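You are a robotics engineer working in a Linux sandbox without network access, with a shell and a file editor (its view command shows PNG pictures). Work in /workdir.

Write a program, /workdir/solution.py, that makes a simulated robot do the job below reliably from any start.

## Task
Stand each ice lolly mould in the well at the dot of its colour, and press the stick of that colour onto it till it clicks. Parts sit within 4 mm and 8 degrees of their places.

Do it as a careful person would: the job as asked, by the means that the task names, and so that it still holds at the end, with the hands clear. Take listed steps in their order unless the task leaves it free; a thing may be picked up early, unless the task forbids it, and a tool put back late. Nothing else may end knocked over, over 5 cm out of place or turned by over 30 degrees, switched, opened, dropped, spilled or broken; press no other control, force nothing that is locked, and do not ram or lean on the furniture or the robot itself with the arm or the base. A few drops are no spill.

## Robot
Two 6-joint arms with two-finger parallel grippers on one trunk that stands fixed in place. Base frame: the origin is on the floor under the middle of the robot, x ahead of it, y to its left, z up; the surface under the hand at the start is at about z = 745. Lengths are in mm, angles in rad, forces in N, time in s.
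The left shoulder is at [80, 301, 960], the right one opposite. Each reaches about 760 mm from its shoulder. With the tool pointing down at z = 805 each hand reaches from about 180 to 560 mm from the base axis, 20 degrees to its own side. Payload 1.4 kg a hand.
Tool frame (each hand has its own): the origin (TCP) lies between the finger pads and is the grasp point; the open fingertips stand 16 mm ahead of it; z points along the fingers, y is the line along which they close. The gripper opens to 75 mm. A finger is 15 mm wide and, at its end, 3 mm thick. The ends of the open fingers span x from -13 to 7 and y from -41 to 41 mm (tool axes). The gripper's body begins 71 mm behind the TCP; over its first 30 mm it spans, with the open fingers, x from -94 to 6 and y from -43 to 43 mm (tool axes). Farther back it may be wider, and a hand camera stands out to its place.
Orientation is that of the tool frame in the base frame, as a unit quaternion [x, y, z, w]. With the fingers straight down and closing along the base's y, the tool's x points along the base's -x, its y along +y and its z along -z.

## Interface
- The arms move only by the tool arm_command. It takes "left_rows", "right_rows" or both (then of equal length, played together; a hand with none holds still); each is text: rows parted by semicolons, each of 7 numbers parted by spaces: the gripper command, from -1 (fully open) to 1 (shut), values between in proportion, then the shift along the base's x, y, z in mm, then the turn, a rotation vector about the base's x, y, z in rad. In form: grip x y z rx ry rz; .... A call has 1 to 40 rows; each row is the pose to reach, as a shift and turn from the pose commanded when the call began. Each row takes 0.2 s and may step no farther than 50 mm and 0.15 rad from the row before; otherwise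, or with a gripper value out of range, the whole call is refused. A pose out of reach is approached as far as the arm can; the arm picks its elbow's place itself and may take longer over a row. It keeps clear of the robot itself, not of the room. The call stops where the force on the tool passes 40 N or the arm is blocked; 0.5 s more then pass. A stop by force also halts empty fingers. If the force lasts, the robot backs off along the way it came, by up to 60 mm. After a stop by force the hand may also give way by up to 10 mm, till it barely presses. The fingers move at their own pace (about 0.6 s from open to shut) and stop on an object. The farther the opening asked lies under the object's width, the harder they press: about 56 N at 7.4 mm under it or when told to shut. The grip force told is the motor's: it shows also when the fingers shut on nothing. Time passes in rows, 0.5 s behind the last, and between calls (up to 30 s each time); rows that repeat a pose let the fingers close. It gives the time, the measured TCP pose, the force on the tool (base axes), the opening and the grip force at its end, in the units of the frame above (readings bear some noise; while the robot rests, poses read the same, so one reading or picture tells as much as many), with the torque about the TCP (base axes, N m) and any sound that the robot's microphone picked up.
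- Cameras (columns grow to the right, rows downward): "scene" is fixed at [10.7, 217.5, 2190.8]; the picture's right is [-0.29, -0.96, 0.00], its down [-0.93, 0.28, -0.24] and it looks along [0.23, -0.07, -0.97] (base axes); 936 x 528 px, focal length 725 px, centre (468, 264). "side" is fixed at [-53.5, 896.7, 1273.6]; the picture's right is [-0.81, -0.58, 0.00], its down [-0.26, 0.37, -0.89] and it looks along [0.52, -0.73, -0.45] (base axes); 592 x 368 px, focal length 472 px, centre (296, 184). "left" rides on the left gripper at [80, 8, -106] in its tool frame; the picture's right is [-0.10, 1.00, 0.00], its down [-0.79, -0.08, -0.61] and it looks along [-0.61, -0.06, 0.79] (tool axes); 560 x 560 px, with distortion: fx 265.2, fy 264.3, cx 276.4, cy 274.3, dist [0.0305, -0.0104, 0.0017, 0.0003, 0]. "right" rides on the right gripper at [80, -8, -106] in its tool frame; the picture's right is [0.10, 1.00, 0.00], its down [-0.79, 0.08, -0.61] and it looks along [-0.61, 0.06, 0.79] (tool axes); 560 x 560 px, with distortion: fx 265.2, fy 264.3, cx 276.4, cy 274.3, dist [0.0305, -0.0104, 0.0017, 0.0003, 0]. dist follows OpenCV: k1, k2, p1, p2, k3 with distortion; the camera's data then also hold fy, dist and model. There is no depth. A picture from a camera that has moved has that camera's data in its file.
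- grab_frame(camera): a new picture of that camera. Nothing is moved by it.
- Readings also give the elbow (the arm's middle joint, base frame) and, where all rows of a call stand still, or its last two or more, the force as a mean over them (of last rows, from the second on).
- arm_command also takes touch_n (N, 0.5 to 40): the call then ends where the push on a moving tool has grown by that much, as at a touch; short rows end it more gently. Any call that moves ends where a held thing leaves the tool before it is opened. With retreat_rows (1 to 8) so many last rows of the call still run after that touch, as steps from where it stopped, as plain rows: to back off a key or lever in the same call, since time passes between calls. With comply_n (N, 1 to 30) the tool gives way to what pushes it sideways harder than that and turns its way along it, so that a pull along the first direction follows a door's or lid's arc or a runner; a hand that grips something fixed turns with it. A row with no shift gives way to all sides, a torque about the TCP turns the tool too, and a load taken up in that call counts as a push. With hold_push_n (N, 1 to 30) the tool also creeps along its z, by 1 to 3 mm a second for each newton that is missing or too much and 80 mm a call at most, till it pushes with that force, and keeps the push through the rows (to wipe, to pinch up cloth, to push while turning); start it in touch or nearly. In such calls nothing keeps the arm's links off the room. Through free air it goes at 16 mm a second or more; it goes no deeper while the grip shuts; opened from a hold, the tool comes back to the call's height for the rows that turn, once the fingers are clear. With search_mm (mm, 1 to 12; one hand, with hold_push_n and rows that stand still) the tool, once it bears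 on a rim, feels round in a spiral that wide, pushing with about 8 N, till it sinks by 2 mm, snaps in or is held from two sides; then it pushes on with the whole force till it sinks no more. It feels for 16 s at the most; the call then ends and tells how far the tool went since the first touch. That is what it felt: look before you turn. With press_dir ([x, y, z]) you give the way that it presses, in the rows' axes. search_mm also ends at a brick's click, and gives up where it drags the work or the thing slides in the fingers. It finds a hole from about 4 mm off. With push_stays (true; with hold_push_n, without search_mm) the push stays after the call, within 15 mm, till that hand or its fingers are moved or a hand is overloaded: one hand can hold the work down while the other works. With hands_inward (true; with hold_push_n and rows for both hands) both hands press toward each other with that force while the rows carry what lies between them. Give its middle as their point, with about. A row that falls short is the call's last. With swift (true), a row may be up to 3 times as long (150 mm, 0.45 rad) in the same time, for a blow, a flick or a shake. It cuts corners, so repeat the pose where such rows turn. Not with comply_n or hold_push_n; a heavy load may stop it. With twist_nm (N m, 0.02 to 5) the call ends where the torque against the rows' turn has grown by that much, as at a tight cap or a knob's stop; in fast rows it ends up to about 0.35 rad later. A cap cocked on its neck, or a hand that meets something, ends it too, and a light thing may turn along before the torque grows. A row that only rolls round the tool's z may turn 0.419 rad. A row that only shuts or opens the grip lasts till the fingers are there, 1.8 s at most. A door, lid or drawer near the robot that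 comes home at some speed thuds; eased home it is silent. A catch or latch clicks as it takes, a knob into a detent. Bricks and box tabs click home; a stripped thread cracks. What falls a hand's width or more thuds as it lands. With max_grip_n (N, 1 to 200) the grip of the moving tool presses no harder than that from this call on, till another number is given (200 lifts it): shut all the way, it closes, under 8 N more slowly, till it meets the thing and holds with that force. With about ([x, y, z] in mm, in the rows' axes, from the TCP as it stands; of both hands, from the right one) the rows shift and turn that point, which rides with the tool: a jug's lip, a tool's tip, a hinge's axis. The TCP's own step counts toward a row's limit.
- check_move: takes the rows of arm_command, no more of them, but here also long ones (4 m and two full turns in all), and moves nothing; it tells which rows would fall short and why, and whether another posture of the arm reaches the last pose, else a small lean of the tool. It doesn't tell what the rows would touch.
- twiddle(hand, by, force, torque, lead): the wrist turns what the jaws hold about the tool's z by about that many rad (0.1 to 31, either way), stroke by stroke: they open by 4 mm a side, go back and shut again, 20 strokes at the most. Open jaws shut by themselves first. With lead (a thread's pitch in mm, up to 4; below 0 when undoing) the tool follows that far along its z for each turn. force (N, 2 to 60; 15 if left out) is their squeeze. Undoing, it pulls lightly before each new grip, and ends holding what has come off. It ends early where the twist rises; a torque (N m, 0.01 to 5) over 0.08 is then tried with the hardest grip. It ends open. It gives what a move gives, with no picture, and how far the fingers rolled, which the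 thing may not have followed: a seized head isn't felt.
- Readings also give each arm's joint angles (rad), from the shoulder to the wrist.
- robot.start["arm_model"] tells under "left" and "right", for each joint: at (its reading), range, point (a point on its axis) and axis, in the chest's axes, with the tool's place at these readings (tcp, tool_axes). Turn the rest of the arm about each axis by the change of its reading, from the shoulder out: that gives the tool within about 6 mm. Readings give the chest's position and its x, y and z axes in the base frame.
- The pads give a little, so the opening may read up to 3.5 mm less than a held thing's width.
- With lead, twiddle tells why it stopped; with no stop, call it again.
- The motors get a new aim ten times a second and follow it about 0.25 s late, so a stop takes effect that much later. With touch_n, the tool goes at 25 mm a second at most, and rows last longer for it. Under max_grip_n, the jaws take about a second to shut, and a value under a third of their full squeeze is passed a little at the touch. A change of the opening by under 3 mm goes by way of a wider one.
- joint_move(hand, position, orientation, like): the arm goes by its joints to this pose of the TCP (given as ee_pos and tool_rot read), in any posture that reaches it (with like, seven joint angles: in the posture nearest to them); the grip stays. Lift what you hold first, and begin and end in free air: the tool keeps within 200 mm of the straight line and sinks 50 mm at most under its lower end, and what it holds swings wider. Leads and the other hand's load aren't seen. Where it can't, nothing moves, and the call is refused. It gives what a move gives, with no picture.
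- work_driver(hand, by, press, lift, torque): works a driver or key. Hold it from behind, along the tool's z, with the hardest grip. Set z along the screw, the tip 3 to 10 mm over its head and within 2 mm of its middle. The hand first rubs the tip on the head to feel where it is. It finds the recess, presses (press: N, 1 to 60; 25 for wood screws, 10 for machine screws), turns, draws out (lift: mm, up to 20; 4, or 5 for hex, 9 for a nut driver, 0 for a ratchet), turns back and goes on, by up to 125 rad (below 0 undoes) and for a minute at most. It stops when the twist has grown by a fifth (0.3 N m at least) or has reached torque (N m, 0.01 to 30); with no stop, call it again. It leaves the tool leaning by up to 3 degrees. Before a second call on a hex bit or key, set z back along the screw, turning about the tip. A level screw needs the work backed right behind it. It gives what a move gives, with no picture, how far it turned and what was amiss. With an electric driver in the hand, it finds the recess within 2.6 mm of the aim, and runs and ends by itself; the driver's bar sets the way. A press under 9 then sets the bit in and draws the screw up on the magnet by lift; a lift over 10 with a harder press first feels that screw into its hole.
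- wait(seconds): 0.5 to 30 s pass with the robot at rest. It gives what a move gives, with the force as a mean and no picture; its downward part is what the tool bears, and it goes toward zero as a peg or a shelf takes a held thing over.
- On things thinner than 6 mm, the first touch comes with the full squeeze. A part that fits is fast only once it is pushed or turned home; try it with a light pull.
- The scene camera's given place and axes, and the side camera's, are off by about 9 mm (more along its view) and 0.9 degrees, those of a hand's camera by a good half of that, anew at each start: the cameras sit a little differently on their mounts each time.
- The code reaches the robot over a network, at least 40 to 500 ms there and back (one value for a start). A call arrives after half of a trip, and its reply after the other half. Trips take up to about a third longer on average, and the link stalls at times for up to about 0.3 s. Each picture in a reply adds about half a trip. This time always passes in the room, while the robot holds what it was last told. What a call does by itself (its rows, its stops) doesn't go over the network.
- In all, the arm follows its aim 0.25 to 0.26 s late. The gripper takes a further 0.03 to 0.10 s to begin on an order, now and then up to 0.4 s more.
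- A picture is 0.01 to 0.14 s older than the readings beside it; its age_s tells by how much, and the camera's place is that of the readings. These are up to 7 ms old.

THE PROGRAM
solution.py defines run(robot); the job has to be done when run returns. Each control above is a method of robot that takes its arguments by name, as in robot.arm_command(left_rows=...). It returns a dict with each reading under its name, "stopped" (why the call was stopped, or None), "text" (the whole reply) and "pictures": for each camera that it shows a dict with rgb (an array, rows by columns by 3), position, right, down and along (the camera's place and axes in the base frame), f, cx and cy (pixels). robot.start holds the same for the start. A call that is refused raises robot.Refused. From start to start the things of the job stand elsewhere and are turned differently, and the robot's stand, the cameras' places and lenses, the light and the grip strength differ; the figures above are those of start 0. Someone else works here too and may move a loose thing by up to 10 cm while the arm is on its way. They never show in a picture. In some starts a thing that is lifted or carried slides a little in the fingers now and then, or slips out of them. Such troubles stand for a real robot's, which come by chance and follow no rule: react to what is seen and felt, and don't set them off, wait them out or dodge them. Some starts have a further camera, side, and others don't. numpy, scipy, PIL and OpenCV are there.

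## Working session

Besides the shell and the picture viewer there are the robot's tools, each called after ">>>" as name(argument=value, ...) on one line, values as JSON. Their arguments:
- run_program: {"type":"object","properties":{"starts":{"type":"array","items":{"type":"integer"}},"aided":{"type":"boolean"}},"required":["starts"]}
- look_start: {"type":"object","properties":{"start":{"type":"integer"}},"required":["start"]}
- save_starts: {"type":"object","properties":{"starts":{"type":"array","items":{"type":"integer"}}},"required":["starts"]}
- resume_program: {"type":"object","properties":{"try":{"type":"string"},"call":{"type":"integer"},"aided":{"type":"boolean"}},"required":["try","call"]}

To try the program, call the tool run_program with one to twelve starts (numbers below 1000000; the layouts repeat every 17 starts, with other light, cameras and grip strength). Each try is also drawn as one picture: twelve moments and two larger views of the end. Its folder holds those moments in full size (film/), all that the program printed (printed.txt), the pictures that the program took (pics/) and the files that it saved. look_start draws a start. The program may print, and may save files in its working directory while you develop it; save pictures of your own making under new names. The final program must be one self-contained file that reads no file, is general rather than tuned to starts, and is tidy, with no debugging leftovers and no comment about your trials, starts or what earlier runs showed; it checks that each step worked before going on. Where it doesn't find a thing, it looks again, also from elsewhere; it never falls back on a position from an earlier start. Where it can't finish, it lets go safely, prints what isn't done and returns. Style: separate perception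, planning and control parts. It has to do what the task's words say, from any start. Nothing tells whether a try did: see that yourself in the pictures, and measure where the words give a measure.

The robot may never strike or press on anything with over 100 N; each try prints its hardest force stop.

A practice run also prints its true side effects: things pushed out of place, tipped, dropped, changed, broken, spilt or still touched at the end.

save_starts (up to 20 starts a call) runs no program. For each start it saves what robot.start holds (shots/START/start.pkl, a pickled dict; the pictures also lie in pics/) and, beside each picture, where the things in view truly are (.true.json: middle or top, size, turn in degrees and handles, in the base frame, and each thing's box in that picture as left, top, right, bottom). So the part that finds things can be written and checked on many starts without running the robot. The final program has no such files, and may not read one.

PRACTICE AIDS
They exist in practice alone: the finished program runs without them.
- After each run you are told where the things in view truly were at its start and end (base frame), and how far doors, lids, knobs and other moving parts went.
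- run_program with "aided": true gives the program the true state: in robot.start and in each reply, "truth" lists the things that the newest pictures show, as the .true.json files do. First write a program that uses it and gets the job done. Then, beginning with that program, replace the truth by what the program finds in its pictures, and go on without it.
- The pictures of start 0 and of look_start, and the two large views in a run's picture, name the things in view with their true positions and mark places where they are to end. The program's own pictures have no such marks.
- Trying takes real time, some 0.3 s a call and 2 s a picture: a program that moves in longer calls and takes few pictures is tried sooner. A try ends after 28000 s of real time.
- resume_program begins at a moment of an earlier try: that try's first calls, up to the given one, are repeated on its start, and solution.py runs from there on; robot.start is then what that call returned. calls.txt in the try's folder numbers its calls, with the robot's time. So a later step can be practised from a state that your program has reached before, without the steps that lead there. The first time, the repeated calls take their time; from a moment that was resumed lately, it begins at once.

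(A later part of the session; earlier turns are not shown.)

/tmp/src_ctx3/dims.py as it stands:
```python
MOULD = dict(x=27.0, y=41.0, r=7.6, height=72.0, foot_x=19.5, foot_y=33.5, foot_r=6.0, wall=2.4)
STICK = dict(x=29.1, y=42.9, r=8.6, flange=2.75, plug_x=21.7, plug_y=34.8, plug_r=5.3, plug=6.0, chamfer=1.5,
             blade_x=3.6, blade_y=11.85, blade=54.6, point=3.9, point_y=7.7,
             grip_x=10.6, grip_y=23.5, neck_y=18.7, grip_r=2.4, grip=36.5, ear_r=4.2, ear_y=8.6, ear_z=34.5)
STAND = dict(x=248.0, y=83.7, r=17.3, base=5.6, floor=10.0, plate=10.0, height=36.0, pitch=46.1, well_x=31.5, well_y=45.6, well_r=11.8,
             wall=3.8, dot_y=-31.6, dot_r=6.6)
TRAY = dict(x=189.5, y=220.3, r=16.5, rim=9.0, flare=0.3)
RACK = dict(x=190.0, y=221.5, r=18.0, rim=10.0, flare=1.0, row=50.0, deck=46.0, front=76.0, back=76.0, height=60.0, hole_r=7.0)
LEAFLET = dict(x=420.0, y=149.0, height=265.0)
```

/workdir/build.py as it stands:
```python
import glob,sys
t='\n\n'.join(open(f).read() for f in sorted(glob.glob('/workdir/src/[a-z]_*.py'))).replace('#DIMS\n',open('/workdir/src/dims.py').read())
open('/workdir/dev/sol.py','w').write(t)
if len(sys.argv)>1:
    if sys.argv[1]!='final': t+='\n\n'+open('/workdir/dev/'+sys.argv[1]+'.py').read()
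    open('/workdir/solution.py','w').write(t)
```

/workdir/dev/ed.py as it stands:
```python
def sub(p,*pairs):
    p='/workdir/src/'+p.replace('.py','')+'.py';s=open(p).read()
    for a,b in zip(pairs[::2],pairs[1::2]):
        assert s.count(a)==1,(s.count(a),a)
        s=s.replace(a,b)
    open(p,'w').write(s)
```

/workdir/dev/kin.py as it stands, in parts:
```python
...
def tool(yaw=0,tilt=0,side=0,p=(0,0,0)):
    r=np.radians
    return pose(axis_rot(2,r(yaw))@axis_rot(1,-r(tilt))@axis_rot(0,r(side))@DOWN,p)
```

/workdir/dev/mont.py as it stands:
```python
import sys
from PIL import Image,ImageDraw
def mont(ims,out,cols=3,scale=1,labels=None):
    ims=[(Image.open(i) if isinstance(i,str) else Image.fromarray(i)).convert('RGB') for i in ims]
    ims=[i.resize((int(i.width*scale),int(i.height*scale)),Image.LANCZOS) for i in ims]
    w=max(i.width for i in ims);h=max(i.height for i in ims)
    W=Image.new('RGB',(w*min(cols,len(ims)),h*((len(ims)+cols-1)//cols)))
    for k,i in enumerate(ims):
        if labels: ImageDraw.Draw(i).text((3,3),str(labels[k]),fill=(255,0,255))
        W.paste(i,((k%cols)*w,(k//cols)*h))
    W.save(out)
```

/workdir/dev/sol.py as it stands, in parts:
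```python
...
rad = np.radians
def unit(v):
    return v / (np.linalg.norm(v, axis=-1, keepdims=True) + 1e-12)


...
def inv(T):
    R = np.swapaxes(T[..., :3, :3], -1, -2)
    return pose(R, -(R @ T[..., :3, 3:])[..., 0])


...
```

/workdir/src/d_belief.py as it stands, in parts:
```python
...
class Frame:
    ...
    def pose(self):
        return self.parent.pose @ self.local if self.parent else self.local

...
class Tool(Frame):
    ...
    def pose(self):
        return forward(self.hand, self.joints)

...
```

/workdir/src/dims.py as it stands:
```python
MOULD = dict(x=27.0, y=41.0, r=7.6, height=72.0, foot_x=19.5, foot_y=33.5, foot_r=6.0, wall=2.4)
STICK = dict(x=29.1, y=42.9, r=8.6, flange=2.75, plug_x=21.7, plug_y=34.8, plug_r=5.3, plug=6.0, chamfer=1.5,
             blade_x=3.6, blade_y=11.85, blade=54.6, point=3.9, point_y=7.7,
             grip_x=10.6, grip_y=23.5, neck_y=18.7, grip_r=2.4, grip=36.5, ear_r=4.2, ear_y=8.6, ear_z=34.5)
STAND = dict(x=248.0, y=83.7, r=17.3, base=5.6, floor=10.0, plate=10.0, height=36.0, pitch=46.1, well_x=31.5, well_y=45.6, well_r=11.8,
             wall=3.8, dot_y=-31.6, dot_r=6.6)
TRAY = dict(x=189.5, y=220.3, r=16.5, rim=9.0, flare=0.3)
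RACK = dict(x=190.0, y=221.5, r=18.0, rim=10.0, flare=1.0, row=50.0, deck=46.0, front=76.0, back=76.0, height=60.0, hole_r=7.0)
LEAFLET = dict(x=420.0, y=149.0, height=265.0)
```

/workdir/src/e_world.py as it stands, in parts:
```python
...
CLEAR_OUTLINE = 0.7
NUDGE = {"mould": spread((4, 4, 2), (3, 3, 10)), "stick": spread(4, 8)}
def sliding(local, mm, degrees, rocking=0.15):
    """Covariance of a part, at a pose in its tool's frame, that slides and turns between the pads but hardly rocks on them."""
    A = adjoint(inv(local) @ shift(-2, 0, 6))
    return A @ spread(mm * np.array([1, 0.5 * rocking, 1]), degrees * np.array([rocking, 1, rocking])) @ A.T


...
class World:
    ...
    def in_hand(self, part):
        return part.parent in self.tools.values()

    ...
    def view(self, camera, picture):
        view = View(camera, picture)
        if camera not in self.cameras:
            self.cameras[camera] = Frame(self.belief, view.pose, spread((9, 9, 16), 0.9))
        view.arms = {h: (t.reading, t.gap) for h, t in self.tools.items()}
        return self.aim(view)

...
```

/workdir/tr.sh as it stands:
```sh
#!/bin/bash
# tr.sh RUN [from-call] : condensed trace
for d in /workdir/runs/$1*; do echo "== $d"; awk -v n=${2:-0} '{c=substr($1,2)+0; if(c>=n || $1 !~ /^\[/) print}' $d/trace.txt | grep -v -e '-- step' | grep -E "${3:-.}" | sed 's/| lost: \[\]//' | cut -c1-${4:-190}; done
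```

```bash
cd /workdir && export OMP_NUM_THREADS=1 OPENBLAS_NUM_THREADS=1 && python3 - <<'EOF'
import sys; sys.path.insert(0,'dev')
from ed import sub
sub('e_world',
'''CLEAR_OUTLINE = 0.7
''','',
'''        """Measures a thing in the newest view: True if it is there, False if it is gone, None if unclear.

        Glare can wipe out much of a held part's outline; a fit to what is left of it counts for little.
        """
        camera, exposed, held = self.cameras[view.camera], self.exposed(view, thing), self.in_hand(thing)
        if exposed < least_exposed:
''','''        """Measures a thing in the newest view: True if it is there, False if it is gone, None if unclear."""
        camera, exposed = self.cameras[view.camera], self.exposed(view, thing)
        if exposed < least_exposed or self.end_on(view, thing):
''',
'''0.3) if held else NUDGE''','''0.3) if self.in_hand(thing) else NUDGE''',
'''(not extra.any() or fit.support > (CLEAR_OUTLINE if held else 0.6)):''','''(not extra.any() or fit.support > 0.6):''',
'''                doubt = np.exp(60 * max(0, CLEAR_OUTLINE - fit.support)) if held else 1
''','',
'''fit, doubt * floor)''','''fit, floor)''',
'''    def track(self''','''    def end_on(self, view, thing):
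        """Whether a held mould is seen along its axis; its sides then mirror the room, so that its tilt can't be told."""
        return thing.kind == "mould" and self.in_hand(thing) and unit(view.pose[:3, 3] - thing.centre) @ thing.pose[:3, 2] > np.cos(rad(27))

    def track(self''',
'''        tool = part.parent
        poses = tool.pose @ inv(holds)
''','''        tool, part.sure = part.parent, False
        views = [view for view in views if not self.end_on(view, part)]
        if not views:
            return False
        poses = tool.pose @ inv(holds)
''',
'''        part.sure = rating > 0.98 and (len(views) > 1 or fit.support > CLEAR_OUTLINE)
''','',
'''sliding(local, 2, 5), tool)
''','''sliding(local, 2, 5), tool)
        part.sure = rating > 0.98 and not all(self.end_on(view, part) for view in views)
''')
EOF
tail -18 src/e_world.py; python3 build.py w_58; echo 032_start58:132 > dev/resume; ls runs/032_start58/ck13*; grep -n "class Thing" -A32 src/d_belief.py
```

```text
                part.reset(fit.pose, 3 * fit.covariance + spread(2, 2))
            part.found, part.sure = fit is not None, rating > 1.03

    def find_held(self, views, part, holds):
        """Finds anew how a part sits in its hand, starting from the best of some tool poses in the part's frame."""
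        tool, part.sure = part.parent, False
        views = [view for view in views if not self.end_on(view, part)]
        if not views:
            return False
        poses = tool.pose @ inv(holds)
        scores = sum(rate_poses(view, part.colour, *probes(part.kind), poses) for view in views)
        rated = [self.rated_fit(views, part, T) for T in [part.pose] + best_apart(poses, scores, 12, 6, 0.3)]
        rating, fit = max(rated, key=lambda r: r[0] + 0.04 * (r is rated[0]))
        if rating > 0.7:
            local = inv(tool.pose) @ fit.pose
            part.reset(local, 3 * fit.covariance + sliding(local, 2, 5), tool)
        part.sure = rating > 0.98 and not all(self.end_on(view, part) for view in views)
        return part.sure
runs/032_start58/ck132.pkl
114:class Thing(Frame):
115-    """Something on the table. It is found once it has a pose, and sure while the pictures agree with it."""
116-
117-    def __init__(self, belief, kind, colour=None):
118-        super().__init__(belief, np.eye(4), spread(1, 1))
119-        self.kind, self.colour, self.shape = kind, colour, SHAPES[kind]
120-        self.found = self.sure = self.home = self.clicked = False
121-        self.width = 0.0
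122-
123-    def __str__(self):
124-        return f"{self.colour} {self.kind}" if self.colour else self.kind
125-
126-    @property
127-    def centre(self):
128-        return carry(self.pose, self.shape.centre[None])[0]
```

>>> resume_program(try="032_start58", call=132, aided=true)

```text
start 58: the program ran to its end; ended at 402 s after 39 calls; force stops 0; side effects: none; picture: runs/037_start58/film.png
truly, at the start (base frame, mm): white lolly stand middle [484.0, 258.0, 763.0], turned -35.0 degrees; red lolly mould middle [562.0, 581.0, 785.0], turned -126.0 degrees; orange lolly mould middle [487.0, 586.0, 785.0], turned -166.0 degrees; yellow lolly mould middle [561.0, 506.0, 785.0], turned -88.0 degrees; green lolly mould middle [461.0, 478.0, 785.0], turned -81.0 degrees; blue lolly mould middle [360.0, 609.0, 781.0], turned -164.0 degrees; red lolly stick middle [372.0, 86.0, 762.0], turned -85.0 degrees; orange lolly stick middle [718.0, -156.0, 762.0], turned -70.0 degrees; yellow lolly stick middle [508.0, -99.0, 758.0], turned -105.0 degrees; green lolly stick middle [426.0, 84.0, 764.0], turned -86.0 degrees; blue lolly stick middle [601.0, 105.0, 769.0], turned 107.0 degrees; teal tray middle [511.0, 535.0, 751.0], turned -90.0 degrees
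truly, at the end (base frame, mm): white lolly stand middle [484.0, 258.0, 763.0], turned -35.0 degrees; red lolly mould middle [408.0, 310.0, 791.0], turned -33.0 degrees; orange lolly mould middle [446.0, 284.0, 791.0], turned 147.0 degrees; yellow lolly mould middle [484.0, 258.0, 791.0], turned -32.0 degrees; green lolly mould middle [522.0, 232.0, 791.0], turned -33.0 degrees; blue lolly mould middle [560.0, 206.0, 791.0], turned -36.0 degrees; red lolly stick middle [372.0, 86.0, 762.0], turned -85.0 degrees; orange lolly stick middle [718.0, -156.0, 762.0], turned -70.0 degrees; yellow lolly stick middle [508.0, -99.0, 758.0], turned -105.0 degrees; green lolly stick middle [426.0, 84.0, 764.0], turned -86.0 degrees; blue lolly stick middle [601.0, 105.0, 769.0], turned 107.0 degrees; teal tray middle [511.0, 535.0, 751.0], turned -90.0 degrees
Not done: red stick, orange stick, yellow stick, green stick, blue stick
```

```bash
cd /workdir && ./tr.sh 037 0 . 170
```

```text
== /workdir/runs/037_start58
[132 t302 r0] resumed ('/workdir/runs/032_start58/ck132.pkl', 132)
[132 t302 r7] PICK blue mould left h0 ah6 mis2/0 sp16 c1.7 total 1.7 least 1.5 tooltilt 8 at [357. 610. 781.] tilt 1 true [360.0, 609.0, 781.0] tilt 0
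[136 t324 r24]   look left blue mould:True 1.5mm 0.1d 
[136 t324 r24]   adjusted h0 ah6 mis1/1 sp16 c0.6
[138 t328 r27]   look left blue mould:True 0.3mm 0.1d 
[142 t334 r32]   settle 2.6->1.0 in 3
[143 t335 r33]   took gap 25.6 of 27.0 F [-0.5  0.   1. ]
[143 t335 r33]   lift 0.0
[145 t338 r38]   look left blue mould:None 0.0mm 0.0d 
[145 t338 r38] EXAMINE blue mould
[146 t338 r40]   find_held False
[149 t346 r52]   look left  
[149 t346 r52]   vantage right[ 290.7 -146.2  922.6]
[151 t352 r62]   look right blue mould:True 2.5mm 0.5d 
[151 t352 r62]   find_held True
[151 t352 r62]   examined True
[151 t352 r62] SEAT blue mould left tooltilt 7
[153 t364 r78]   vantage right[ 564.9 -112.3  896.3]
[156 t372 r93]   look left stand:True 2.1mm 0.3d; blue mould:None 0.0mm 0.0d; relerr [ 0.9  1.1 -1.6] 
[157 t372 r95]   look right stand:True 0.7mm 0.1d; blue mould:True 2.8mm 3.2d; relerr [0.8 0.7 0.9] 
[158 t375 r99]    glide F [ 1.3  0.1 -0.2] off [ 1.8 28.9  0.5]
[159 t375 r101]   look left stand:True 1.0mm 0.1d; blue mould:None 0.3mm 0.0d; relerr [ 0.7 -0.6  0.4] 
[160 t375 r103]   look right stand:True 0.6mm 0.1d; blue mould:True 0.5mm 1.5d; relerr [0.7 0.1 0.1] 
[161 t378 r106]   settle 3.3->1.8 in 1
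[162 t379 r109]    glide F [-0.1 -0.5  0.2] off [ 1.  14.8  0.5]
[163 t381 r112]    glide F [ 0.  -0.6  2.9] off [1.7 0.1 0.2]
[166 t384 r116]   look left stand:True 1.3mm 0.2d; blue mould:True 1.1mm 1.2d 
[167 t384 r118]   look right stand:True 0.3mm 0.0d; blue mould:True 0.6mm 0.5d 
[167 t384 r118]   HOME blue mould [0.1 0.  1.4] true [560.0, 206.0, 791.0] tilt 0
[171 t402 r133] END cpu 14 rss 236 ['red stick', 'orange stick', 'yellow stick', 'green stick', 'blue stick']
```

```bash
cd /workdir && export OMP_NUM_THREADS=1 OPENBLAS_NUM_THREADS=1 && python3 build.py final && python3 dev/unused.py; cp solution.py dev/final_038.py; wc -l solution.py; grep -n "open(\|import \|print(" solution.py | grep -v "self.open\|def open"; head -32 solution.py; free -m | head -2
```

```text
never read: ['__str__']
MOULD []
STICK []
STAND []
TRAY []
RACK []
LEAFLET []
long lines 0 149
2791 solution.py
6:import itertools
7:from collections import Counter, namedtuple
8:from contextlib import contextmanager, suppress
9:from functools import cached_property, lru_cache
11:import cv2
12:import numpy as np
13:from scipy.linalg import block_diag
14:from scipy.sparse.csgraph import shortest_path
15:from scipy.spatial import ConvexHull
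16:from scipy.spatial.transform import Rotation
477:        return footprint(self, self.robot) > 0
705:def footprint(view, bodies):
1315:                unknown = view.masked | (footprint(view, [b for b in bodies if b[0].radius < 70]) > 0)
1339:            excluded = cv2.dilate(footprint(view, known), np.ones((7, 7), np.uint8)) | view.masked
2774:            print(f"Trouble: {trouble}")
2787:        print("Not done: " + ", ".join(undone) if undone else "All five moulds stand in their wells, with their sticks clicked on.")
"""Fills an ice lolly stand: each mould into its well, each stick pressed onto its mould.

Parts of the program: geometry, shapes, perception, planning, control, the job.
Lengths are in mm, angles in rad, poses are 4x4 matrices in the base frame.
"""
import itertools
from collections import Counter, namedtuple
from contextlib import contextmanager, suppress
from functools import cached_property, lru_cache

import cv2
import numpy as np
from scipy.linalg import block_diag
from scipy.sparse.csgraph import shortest_path
from scipy.spatial import ConvexHull
from scipy.spatial.transform import Rotation

# ======================================================================================
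# Geometry: poses and the kinematics of the arms
# ======================================================================================

HANDS = ("left", "right")
SIDE = {"left": 1.0, "right": -1.0}
OTHER = {"left": "right", "right": "left"}
SHOULDERS = {hand: np.array([60, 300 * side, 960]) for hand, side in SIDE.items()}
UP = np.array([0.0, 0.0, 1.0])
TABLE_Z = 745.0
POINT_DOWN = np.diag([-1.0, 1.0, -1.0])
JOINT_AXES = (2, 1, 1, 1, 0, 2)
JOINT_LOW = np.array([-2.58, -1.535, -1.27, -3.106, -1.535, -2.059])
JOINT_HIGH = np.array([2.58, 2.059, 1.483, -0.035, 1.535, 2.059])
UPPER_ARM, FOREARM = 264.0, float(np.hypot(245, 60))
               total        used        free      shared  buff/cache   available
Mem:            3984         410        3524          13         319        3574
```

>>> run_program(starts=[67,68,69,70,71,72])

```text
start 67: the program ran to its end; ended at 2025 s after 890 calls; force stops 0; side effects: none; picture: runs/038_start67/film.png
truly, at the start (base frame, mm): white lolly stand middle [518.0, 236.0, 763.0], turned -90.0 degrees; red lolly mould middle [561.0, 514.0, 785.0], turned -86.0 degrees; orange lolly mould middle [515.0, 652.0, 781.0], turned 141.0 degrees; yellow lolly mould middle [544.0, 452.0, 785.0], turned 113.0 degrees; green lolly mould middle [373.0, 291.0, 781.0], turned -71.0 degrees; blue lolly mould middle [339.0, 491.0, 781.0], turned 13.0 degrees; red lolly stick middle [435.0, -36.0, 764.0], turned -46.0 degrees; orange lolly stick middle [592.0, -77.0, 764.0], turned 133.0 degrees; yellow lolly stick middle [421.0, -116.0, 767.0], turned -92.0 degrees; green lolly stick middle [503.0, 169.0, 800.0], turned 158.0 degrees; blue lolly stick middle [604.0, 31.0, 764.0], turned -154.0 degrees;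 teal tray middle [511.0, 485.0, 751.0], turned -90.0 degrees
truly, at the end (base frame, mm): white lolly stand middle [518.0, 236.0, 763.0], turned -90.0 degrees; red lolly mould middle [519.0, 328.0, 791.0], turned -89.0 degrees; orange lolly mould middle [519.0, 282.0, 791.0], turned 90.0 degrees; yellow lolly mould middle [519.0, 236.0, 791.0], turned -89.0 degrees; green lolly mould middle [518.0, 190.0, 791.0], turned 91.0 degrees; blue lolly mould middle [518.0, 144.0, 791.0], turned 92.0 degrees; red lolly stick middle [520.0, 328.0, 819.0], turned 92.0 degrees; orange lolly stick middle [519.0, 282.0, 818.0], turned -90.0 degrees; yellow lolly stick middle [519.0, 236.0, 819.0], turned 92.0 degrees; green lolly stick middle [519.0, 190.0, 819.0], turned -88.0 degrees; blue lolly stick middle [519.0, 144.0, 819.0], turned 93.0 degrees; teal tray middle [511.0, 485.0, 751.0], turned -90.0 degrees
Trouble: the yellow mould slipped out of the fingers
Trouble: the green mould slipped out of the fingers
Trouble: the blue mould slipped out of the fingers
Trouble: the green mould isn't seen where it was expected
Trouble: the green mould isn't seen where it was expected
Trouble: the red stick isn't seen where it was expected
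Trouble: the red stick isn't seen where it was expected
Trouble: the red stick isn't seen where it was expected
Trouble: the orange mould isn't seen where it was expected
All five moulds stand in their wells, with their sticks clicked on.

start 68: the program ran to its end; ended at 713 s after 375 calls; force stops 0; side effects: none; picture: runs/038_start68/film.png
truly, at the start (base frame, mm): white lolly stand middle [525.0, 227.0, 763.0], turned -82.0 degrees; red lolly mould middle [561.0, 514.0, 785.0], turned -86.0 degrees; orange lolly mould middle [354.0, 552.0, 781.0], turned -132.0 degrees; yellow lolly mould middle [561.0, 456.0, 785.0], turned -88.0 degrees; green lolly mould middle [379.0, 318.0, 781.0], turned -61.0 degrees; blue lolly mould middle [337.0, 403.0, 781.0], turned 46.0 degrees; red lolly stick middle [436.0, 26.0, 766.0], turned -74.0 degrees; orange lolly stick middle [568.0, -48.0, 802.0], turned -90.0 degrees; yellow lolly stick middle [429.0, -72.0, 773.0], turned 84.0 degrees; green lolly stick middle [336.0, -22.0, 762.0], turned 79.0 degrees; blue lolly stick middle [568.0, 2.0, 802.0], turned -90.0 degrees; teal tray middle [511.0, 485.0, 751.0], turned -90.0 degrees
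truly, at the end (base frame, mm): white lolly stand middle [525.0, 227.0, 763.0], turned -82.0 degrees; red lolly mould middle [512.0, 318.0, 791.0], turned -80.0 degrees; orange lolly mould middle [519.0, 272.0, 791.0], turned -81.0 degrees; yellow lolly mould middle [525.0, 227.0, 791.0], turned -81.0 degrees; green lolly mould middle [532.0, 181.0, 791.0], turned -82.0 degrees; blue lolly mould middle [538.0, 135.0, 791.0], turned 99.0 degrees; red lolly stick middle [512.0, 318.0, 818.0], turned -80.0 degrees; orange lolly stick middle [519.0, 272.0, 818.0], turned -81.0 degrees; yellow lolly stick middle [526.0, 227.0, 819.0], turned 99.0 degrees; green lolly stick middle [532.0, 181.0, 818.0], turned -82.0 degrees; blue lolly stick middle [538.0, 135.0, 819.0], turned -80.0 degrees; teal tray middle [511.0, 485.0, 751.0], turned -90.0 degrees
All five moulds stand in their wells, with their sticks clicked on.

start 69: the program ran to its end; ended at 1019 s after 430 calls; force stops 0; side effects: none; picture: runs/038_start69/film.png
truly, at the start (base frame, mm): white lolly stand middle [514.0, 223.0, 763.0], turned -50.0 degrees; red lolly mould middle [537.0, 520.0, 785.0], turned 178.0 degrees; orange lolly mould middle [432.0, 657.0, 781.0], turned 13.0 degrees; yellow lolly mould middle [577.0, 429.0, 785.0], turned 79.0 degrees; green lolly mould middle [435.0, 431.0, 785.0], turned -137.0 degrees; blue lolly mould middle [365.0, 524.0, 781.0], turned -33.0 degrees; red lolly stick middle [420.0, -50.0, 764.0], turned 1.0 degrees; orange lolly stick middle [588.0, -84.0, 766.0], turned -61.0 degrees; yellow lolly stick middle [587.0, -149.0, 762.0], turned 176.0 degrees; green lolly stick middle [420.0, 36.0, 766.0], turned 124.0 degrees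; blue lolly stick middle [561.0, 0.0, 802.0], turned -90.0 degrees; teal tray middle [516.0, 468.0, 751.0], turned -90.0 degrees; grey tray middle [511.0, -25.0, 775.0], turned -90.0 degrees
truly, at the end (base frame, mm): white lolly stand middle [514.0, 223.0, 763.0], turned -50.0 degrees; red lolly mould middle [455.0, 294.0, 791.0], turned 132.0 degrees; orange lolly mould middle [484.0, 259.0, 791.0], turned -50.0 degrees; yellow lolly mould middle [514.0, 223.0, 791.0], turned 131.0 degrees; green lolly mould middle [543.0, 188.0, 791.0], turned -49.0 degrees; blue lolly mould middle [574.0, 153.0, 791.0], turned -50.0 degrees; red lolly stick middle [455.0, 294.0, 818.0], turned -47.0 degrees; orange lolly stick middle [485.0, 259.0, 819.0], turned -49.0 degrees; yellow lolly stick middle [514.0, 223.0, 818.0], turned -47.0 degrees; green lolly stick middle [543.0, 188.0, 819.0], turned 132.0 degrees; blue lolly stick middle [574.0, 153.0, 819.0], turned -50.0 degrees; teal tray middle [516.0, 468.0, 751.0], turned -90.0 degrees
All five moulds stand in their wells, with their sticks clicked on.

start 70: the program ran to its end; ended at 940 s after 396 calls; force stops 0; side effects: none; picture: runs/038_start70/film.png
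truly, at the start (base frame, mm): white lolly stand middle [500.0, -12.0, 763.0], turned -115.0 degrees; red lolly mould middle [551.0, 282.0, 785.0], turned 80.0 degrees; orange lolly mould middle [529.0, 422.0, 781.0], turned 79.0 degrees; yellow lolly mould middle [561.0, 206.0, 785.0], turned -88.0 degrees; green lolly mould middle [344.0, 154.0, 781.0], turned -27.0 degrees; blue lolly mould middle [492.0, 291.0, 785.0], turned 93.0 degrees; red lolly stick middle [326.0, -312.0, 757.0], turned 180.0 degrees; orange lolly stick middle [610.0, -542.0, 762.0], turned 96.0 degrees; yellow lolly stick middle [505.0, -345.0, 771.0], turned -138.0 degrees; green lolly stick middle [363.0, -292.0, 762.0], turned 104.0 degrees; blue lolly stick middle [561.0, -250.0, 802.0], turned -90.0 degrees; teal tray middle [511.0, 235.0, 751.0], turned -90.0 degrees; grey tray middle [511.0, -275.0, 775.0], turned -90.0 degrees
truly, at the end (base frame, mm): white lolly stand middle [500.0, -12.0, 763.0], turned -115.0 degrees; red lolly mould middle [539.0, 71.0, 791.0], turned 67.0 degrees; orange lolly mould middle [519.0, 29.0, 791.0], turned 66.0 degrees; yellow lolly mould middle [500.0, -12.0, 791.0], turned -115.0 degrees; green lolly mould middle [481.0, -54.0, 791.0], turned -117.0 degrees; blue lolly mould middle [461.0, -96.0, 791.0], turned 66.0 degrees; red lolly stick middle [539.0, 71.0, 818.0], turned -113.0 degrees; orange lolly stick middle [519.0, 29.0, 818.0], turned 67.0 degrees; yellow lolly stick middle [500.0, -12.0, 819.0], turned 66.0 degrees; green lolly stick middle [481.0, -54.0, 818.0], turned -117.0 degrees; blue lolly stick middle [462.0, -96.0, 818.0], turned -115.0 degrees
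All five moulds stand in their wells, with their sticks clicked on.

start 71: the program ran to its end; ended at 775 s after 386 calls; force stops 0; side effects: none; picture: runs/038_start71/film.png
truly, at the start (base frame, mm): white lolly stand middle [485.0, 232.0, 763.0], turned 177.0 degrees; red lolly mould middle [574.0, 509.0, 785.0], turned 177.0 degrees; orange lolly mould middle [334.0, 499.0, 781.0], turned -107.0 degrees; yellow lolly mould middle [565.0, 452.0, 785.0], turned 169.0 degrees; green lolly mould middle [436.0, 372.0, 785.0], turned 55.0 degrees; blue lolly mould middle [481.0, 441.0, 785.0], turned -97.0 degrees; red lolly stick middle [459.0, -84.0, 802.0], turned -95.0 degrees; orange lolly stick middle [602.0, -91.0, 766.0], turned 40.0 degrees; yellow lolly stick middle [412.0, -110.0, 766.0], turned -172.0 degrees; green lolly stick middle [575.0, 119.0, 762.0], turned 34.0 degrees; blue lolly stick middle [555.0, 23.0, 762.0], turned -160.0 degrees; teal tray middle [511.0, 435.0, 751.0], turned -90.0 degrees; grey tray middle [508.0, -88.0, 775.0], turned -94.0 degrees
truly, at the end (base frame, mm): white lolly stand middle [486.0, 231.0, 763.0], turned 177.0 degrees; red lolly mould middle [578.0, 227.0, 791.0], turned 177.0 degrees; orange lolly mould middle [532.0, 229.0, 791.0], turned -3.0 degrees; yellow lolly mould middle [486.0, 231.0, 791.0], turned 176.0 degrees; green lolly mould middle [439.0, 234.0, 791.0], turned -2.0 degrees; blue lolly mould middle [394.0, 236.0, 791.0], turned 179.0 degrees; red lolly stick middle [578.0, 227.0, 819.0], turned -3.0 degrees; orange lolly stick middle [532.0, 230.0, 818.0], turned 177.0 degrees; yellow lolly stick middle [486.0, 231.0, 818.0], turned -5.0 degrees; green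 lolly stick middle [439.0, 233.0, 819.0], turned 178.0 degrees; blue lolly stick middle [394.0, 235.0, 819.0], turned -1.0 degrees; teal tray middle [511.0, 435.0, 751.0], turned -90.0 degrees
All five moulds stand in their wells, with their sticks clicked on.

start 72: the program ran to its end; ended at 895 s after 425 calls; force stops 0; side effects: none; picture: runs/038_start72/film.png
truly, at the start (base frame, mm): white lolly stand middle [487.0, 71.0, 763.0], turned 97.0 degrees; red lolly mould middle [561.0, 364.0, 785.0], turned -86.0 degrees; orange lolly mould middle [426.0, 449.0, 781.0], turned -8.0 degrees; yellow lolly mould middle [545.0, 259.0, 785.0], turned -85.0 degrees; green lolly mould middle [464.0, 228.0, 781.0], turned 91.0 degrees; blue lolly mould middle [357.0, 342.0, 781.0], turned 91.0 degrees; red lolly stick middle [461.0, -175.0, 802.0], turned -90.0 degrees; orange lolly stick middle [789.0, -245.0, 762.0], turned -19.0 degrees; yellow lolly stick middle [333.0, -374.0, 762.0], turned -140.0 degrees; green lolly stick middle [420.0, -98.0, 768.0], turned -155.0 degrees; blue lolly stick middle [561.0, -150.0, 802.0], turned -90.0 degrees; teal tray middle [511.0, 335.0, 751.0], turned -90.0 degrees; grey tray middle [511.0, -175.0, 775.0], turned -90.0 degrees
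truly, at the end (base frame, mm): white lolly stand middle [487.0, 71.0, 763.0], turned 97.0 degrees; red lolly mould middle [499.0, -20.0, 791.0], turned -83.0 degrees; orange lolly mould middle [493.0, 25.0, 791.0], turned -83.0 degrees; yellow lolly mould middle [488.0, 71.0, 791.0], turned -82.0 degrees; green lolly mould middle [482.0, 116.0, 791.0], turned 97.0 degrees; blue lolly mould middle [476.0, 163.0, 791.0], turned 97.0 degrees; red lolly stick middle [499.0, -20.0, 818.0], turned -83.0 degrees; orange lolly stick middle [494.0, 25.0, 818.0], turned -83.0 degrees; yellow lolly stick middle [488.0, 71.0, 818.0], turned -82.0 degrees; green lolly stick middle [482.0, 116.0, 818.0], turned 97.0 degrees; blue lolly stick middle [477.0, 163.0, 819.0], turned 98.0 degrees
All five moulds stand in their wells, with their sticks clicked on.
```

```bash
cd /workdir; rm -f v/a.png; python3 dev/ends.py 038; ls runs/038_start67 runs/038_start67/film; ls runs/038_start67/pics | wc -l; head -5 runs/038_start67/calls.txt; cat runs/038_start67/printed.txt
```

```text
runs/038_start67:
calls.txt
film
film.png
pics
printed.txt
solution.py

runs/038_start67/film:
00_0s.png
01_52s.png
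02_155s.png
03_263s.png
04_451s.png
05_677s.png
06_882s.png
07_1066s.png
08_1455s.png
09_1680s.png
10_2014s.png
11_2025s.png
594
1 3.7 s arm_command
2 7.3 s arm_command
3 7.5 s grab_frame
4 10.5 s grab_frame
5 14.4 s arm_command
Trouble: the yellow mould slipped out of the fingers
Trouble: the green mould slipped out of the fingers
Trouble: the blue mould slipped out of the fingers
Trouble: the green mould isn't seen where it was expected
Trouble: the green mould isn't seen where it was expected
Trouble: the red stick isn't seen where it was expected
Trouble: the red stick isn't seen where it was expected
Trouble: the red stick isn't seen where it was expected
Trouble: the orange mould isn't seen where it was expected
All five moulds stand in their wells, with their sticks clicked on.
```

View /workdir/v/a.png

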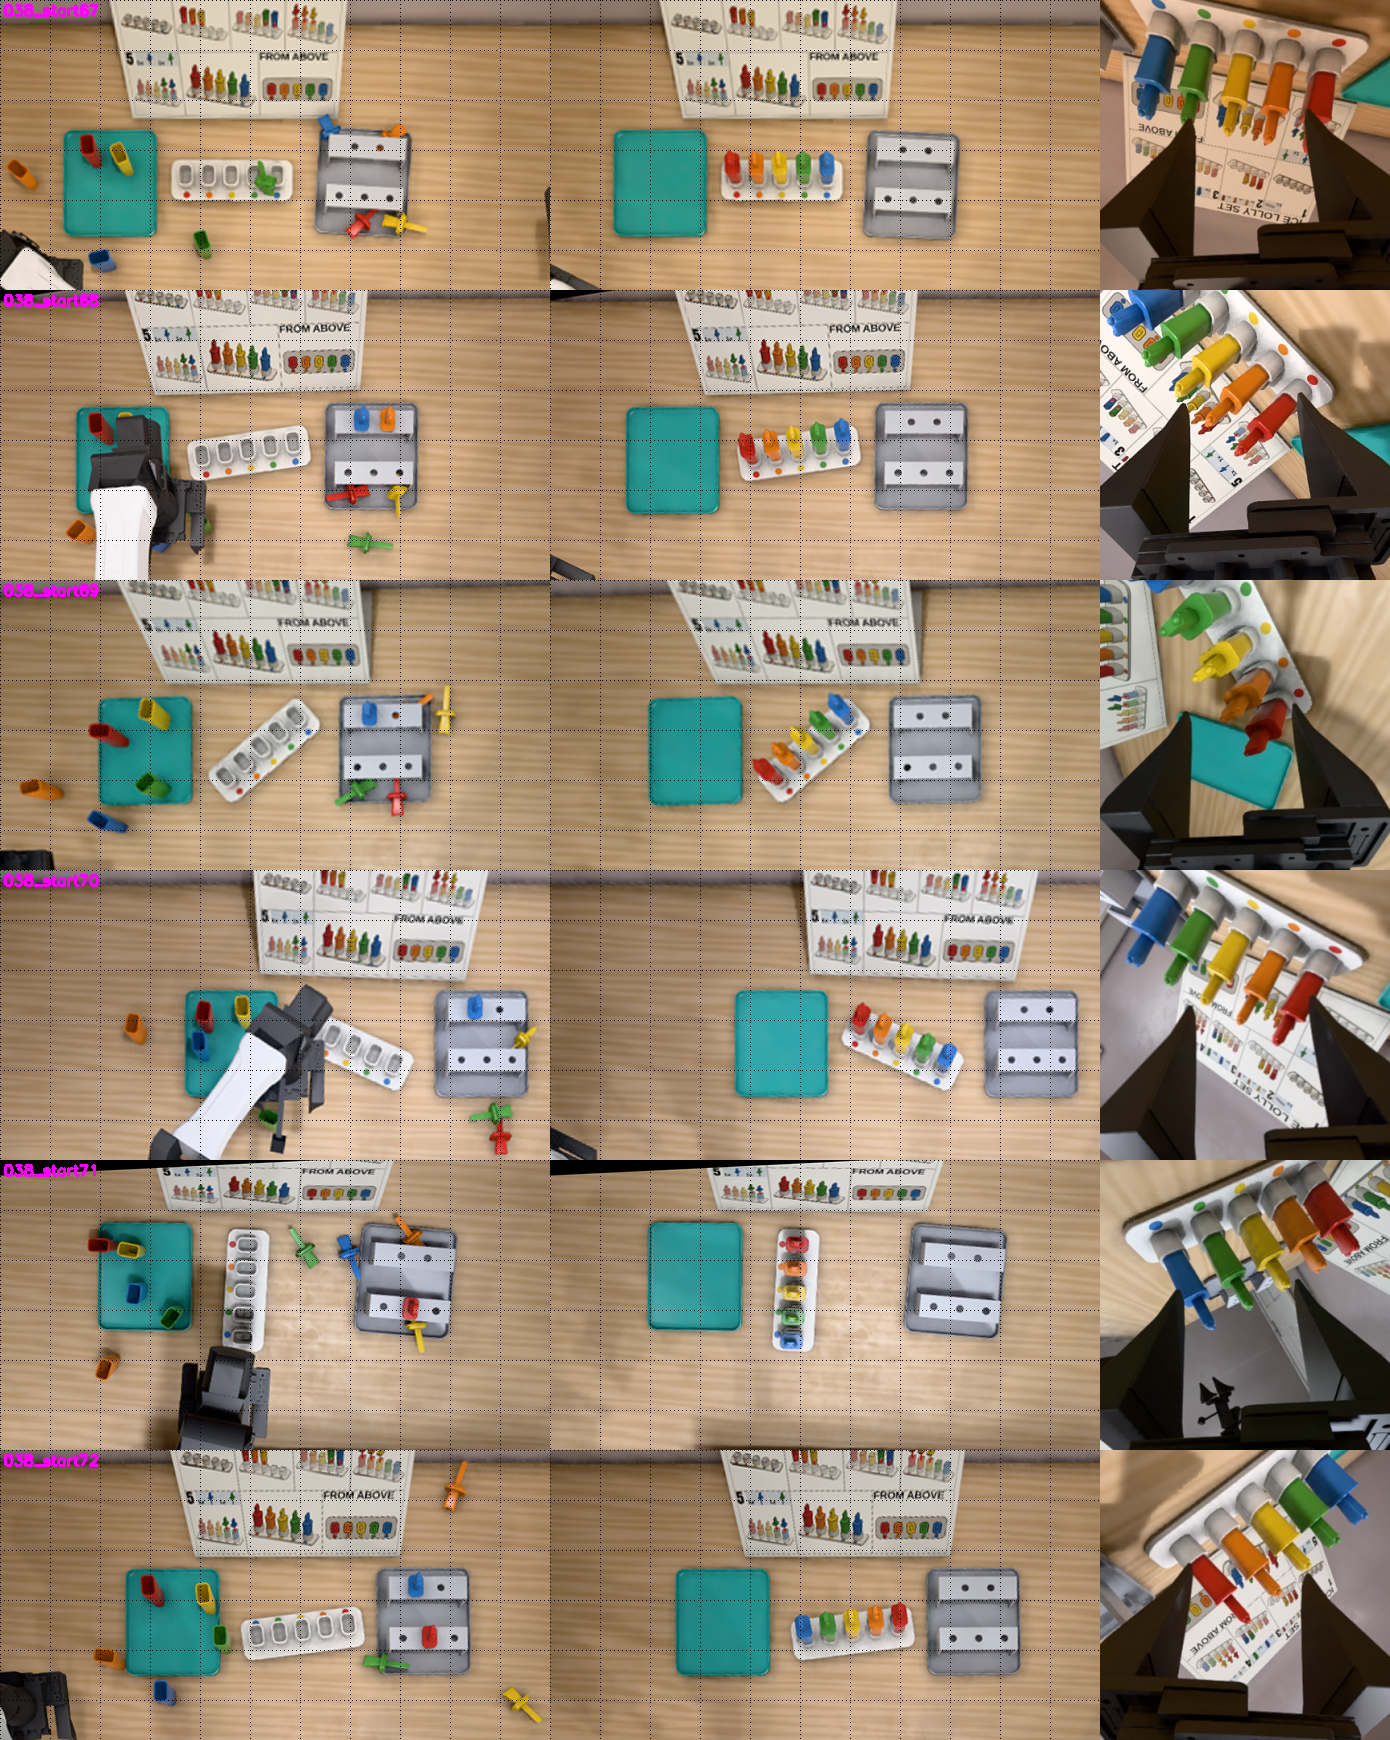

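View /workdir/runs/038_start67/film.png

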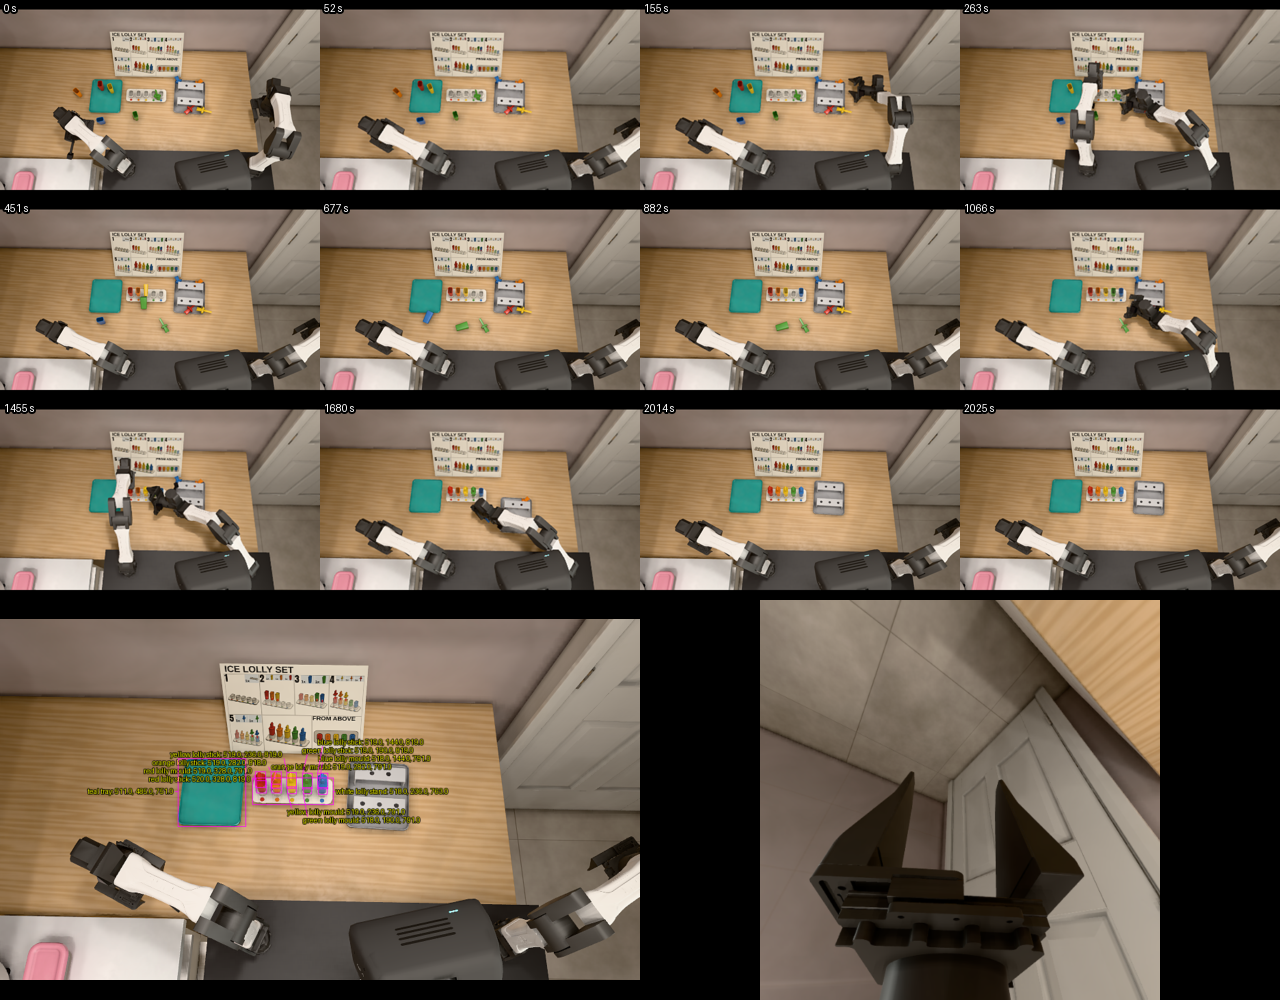

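```bash
cd /workdir && cmp solution.py dev/final_038.py && echo same && wc -l solution.py && ls runs | tail -8
```

```text
same
2791 solution.py
036_start58
037_start58
038_start67
038_start68
038_start69
038_start70
038_start71
038_start72
```

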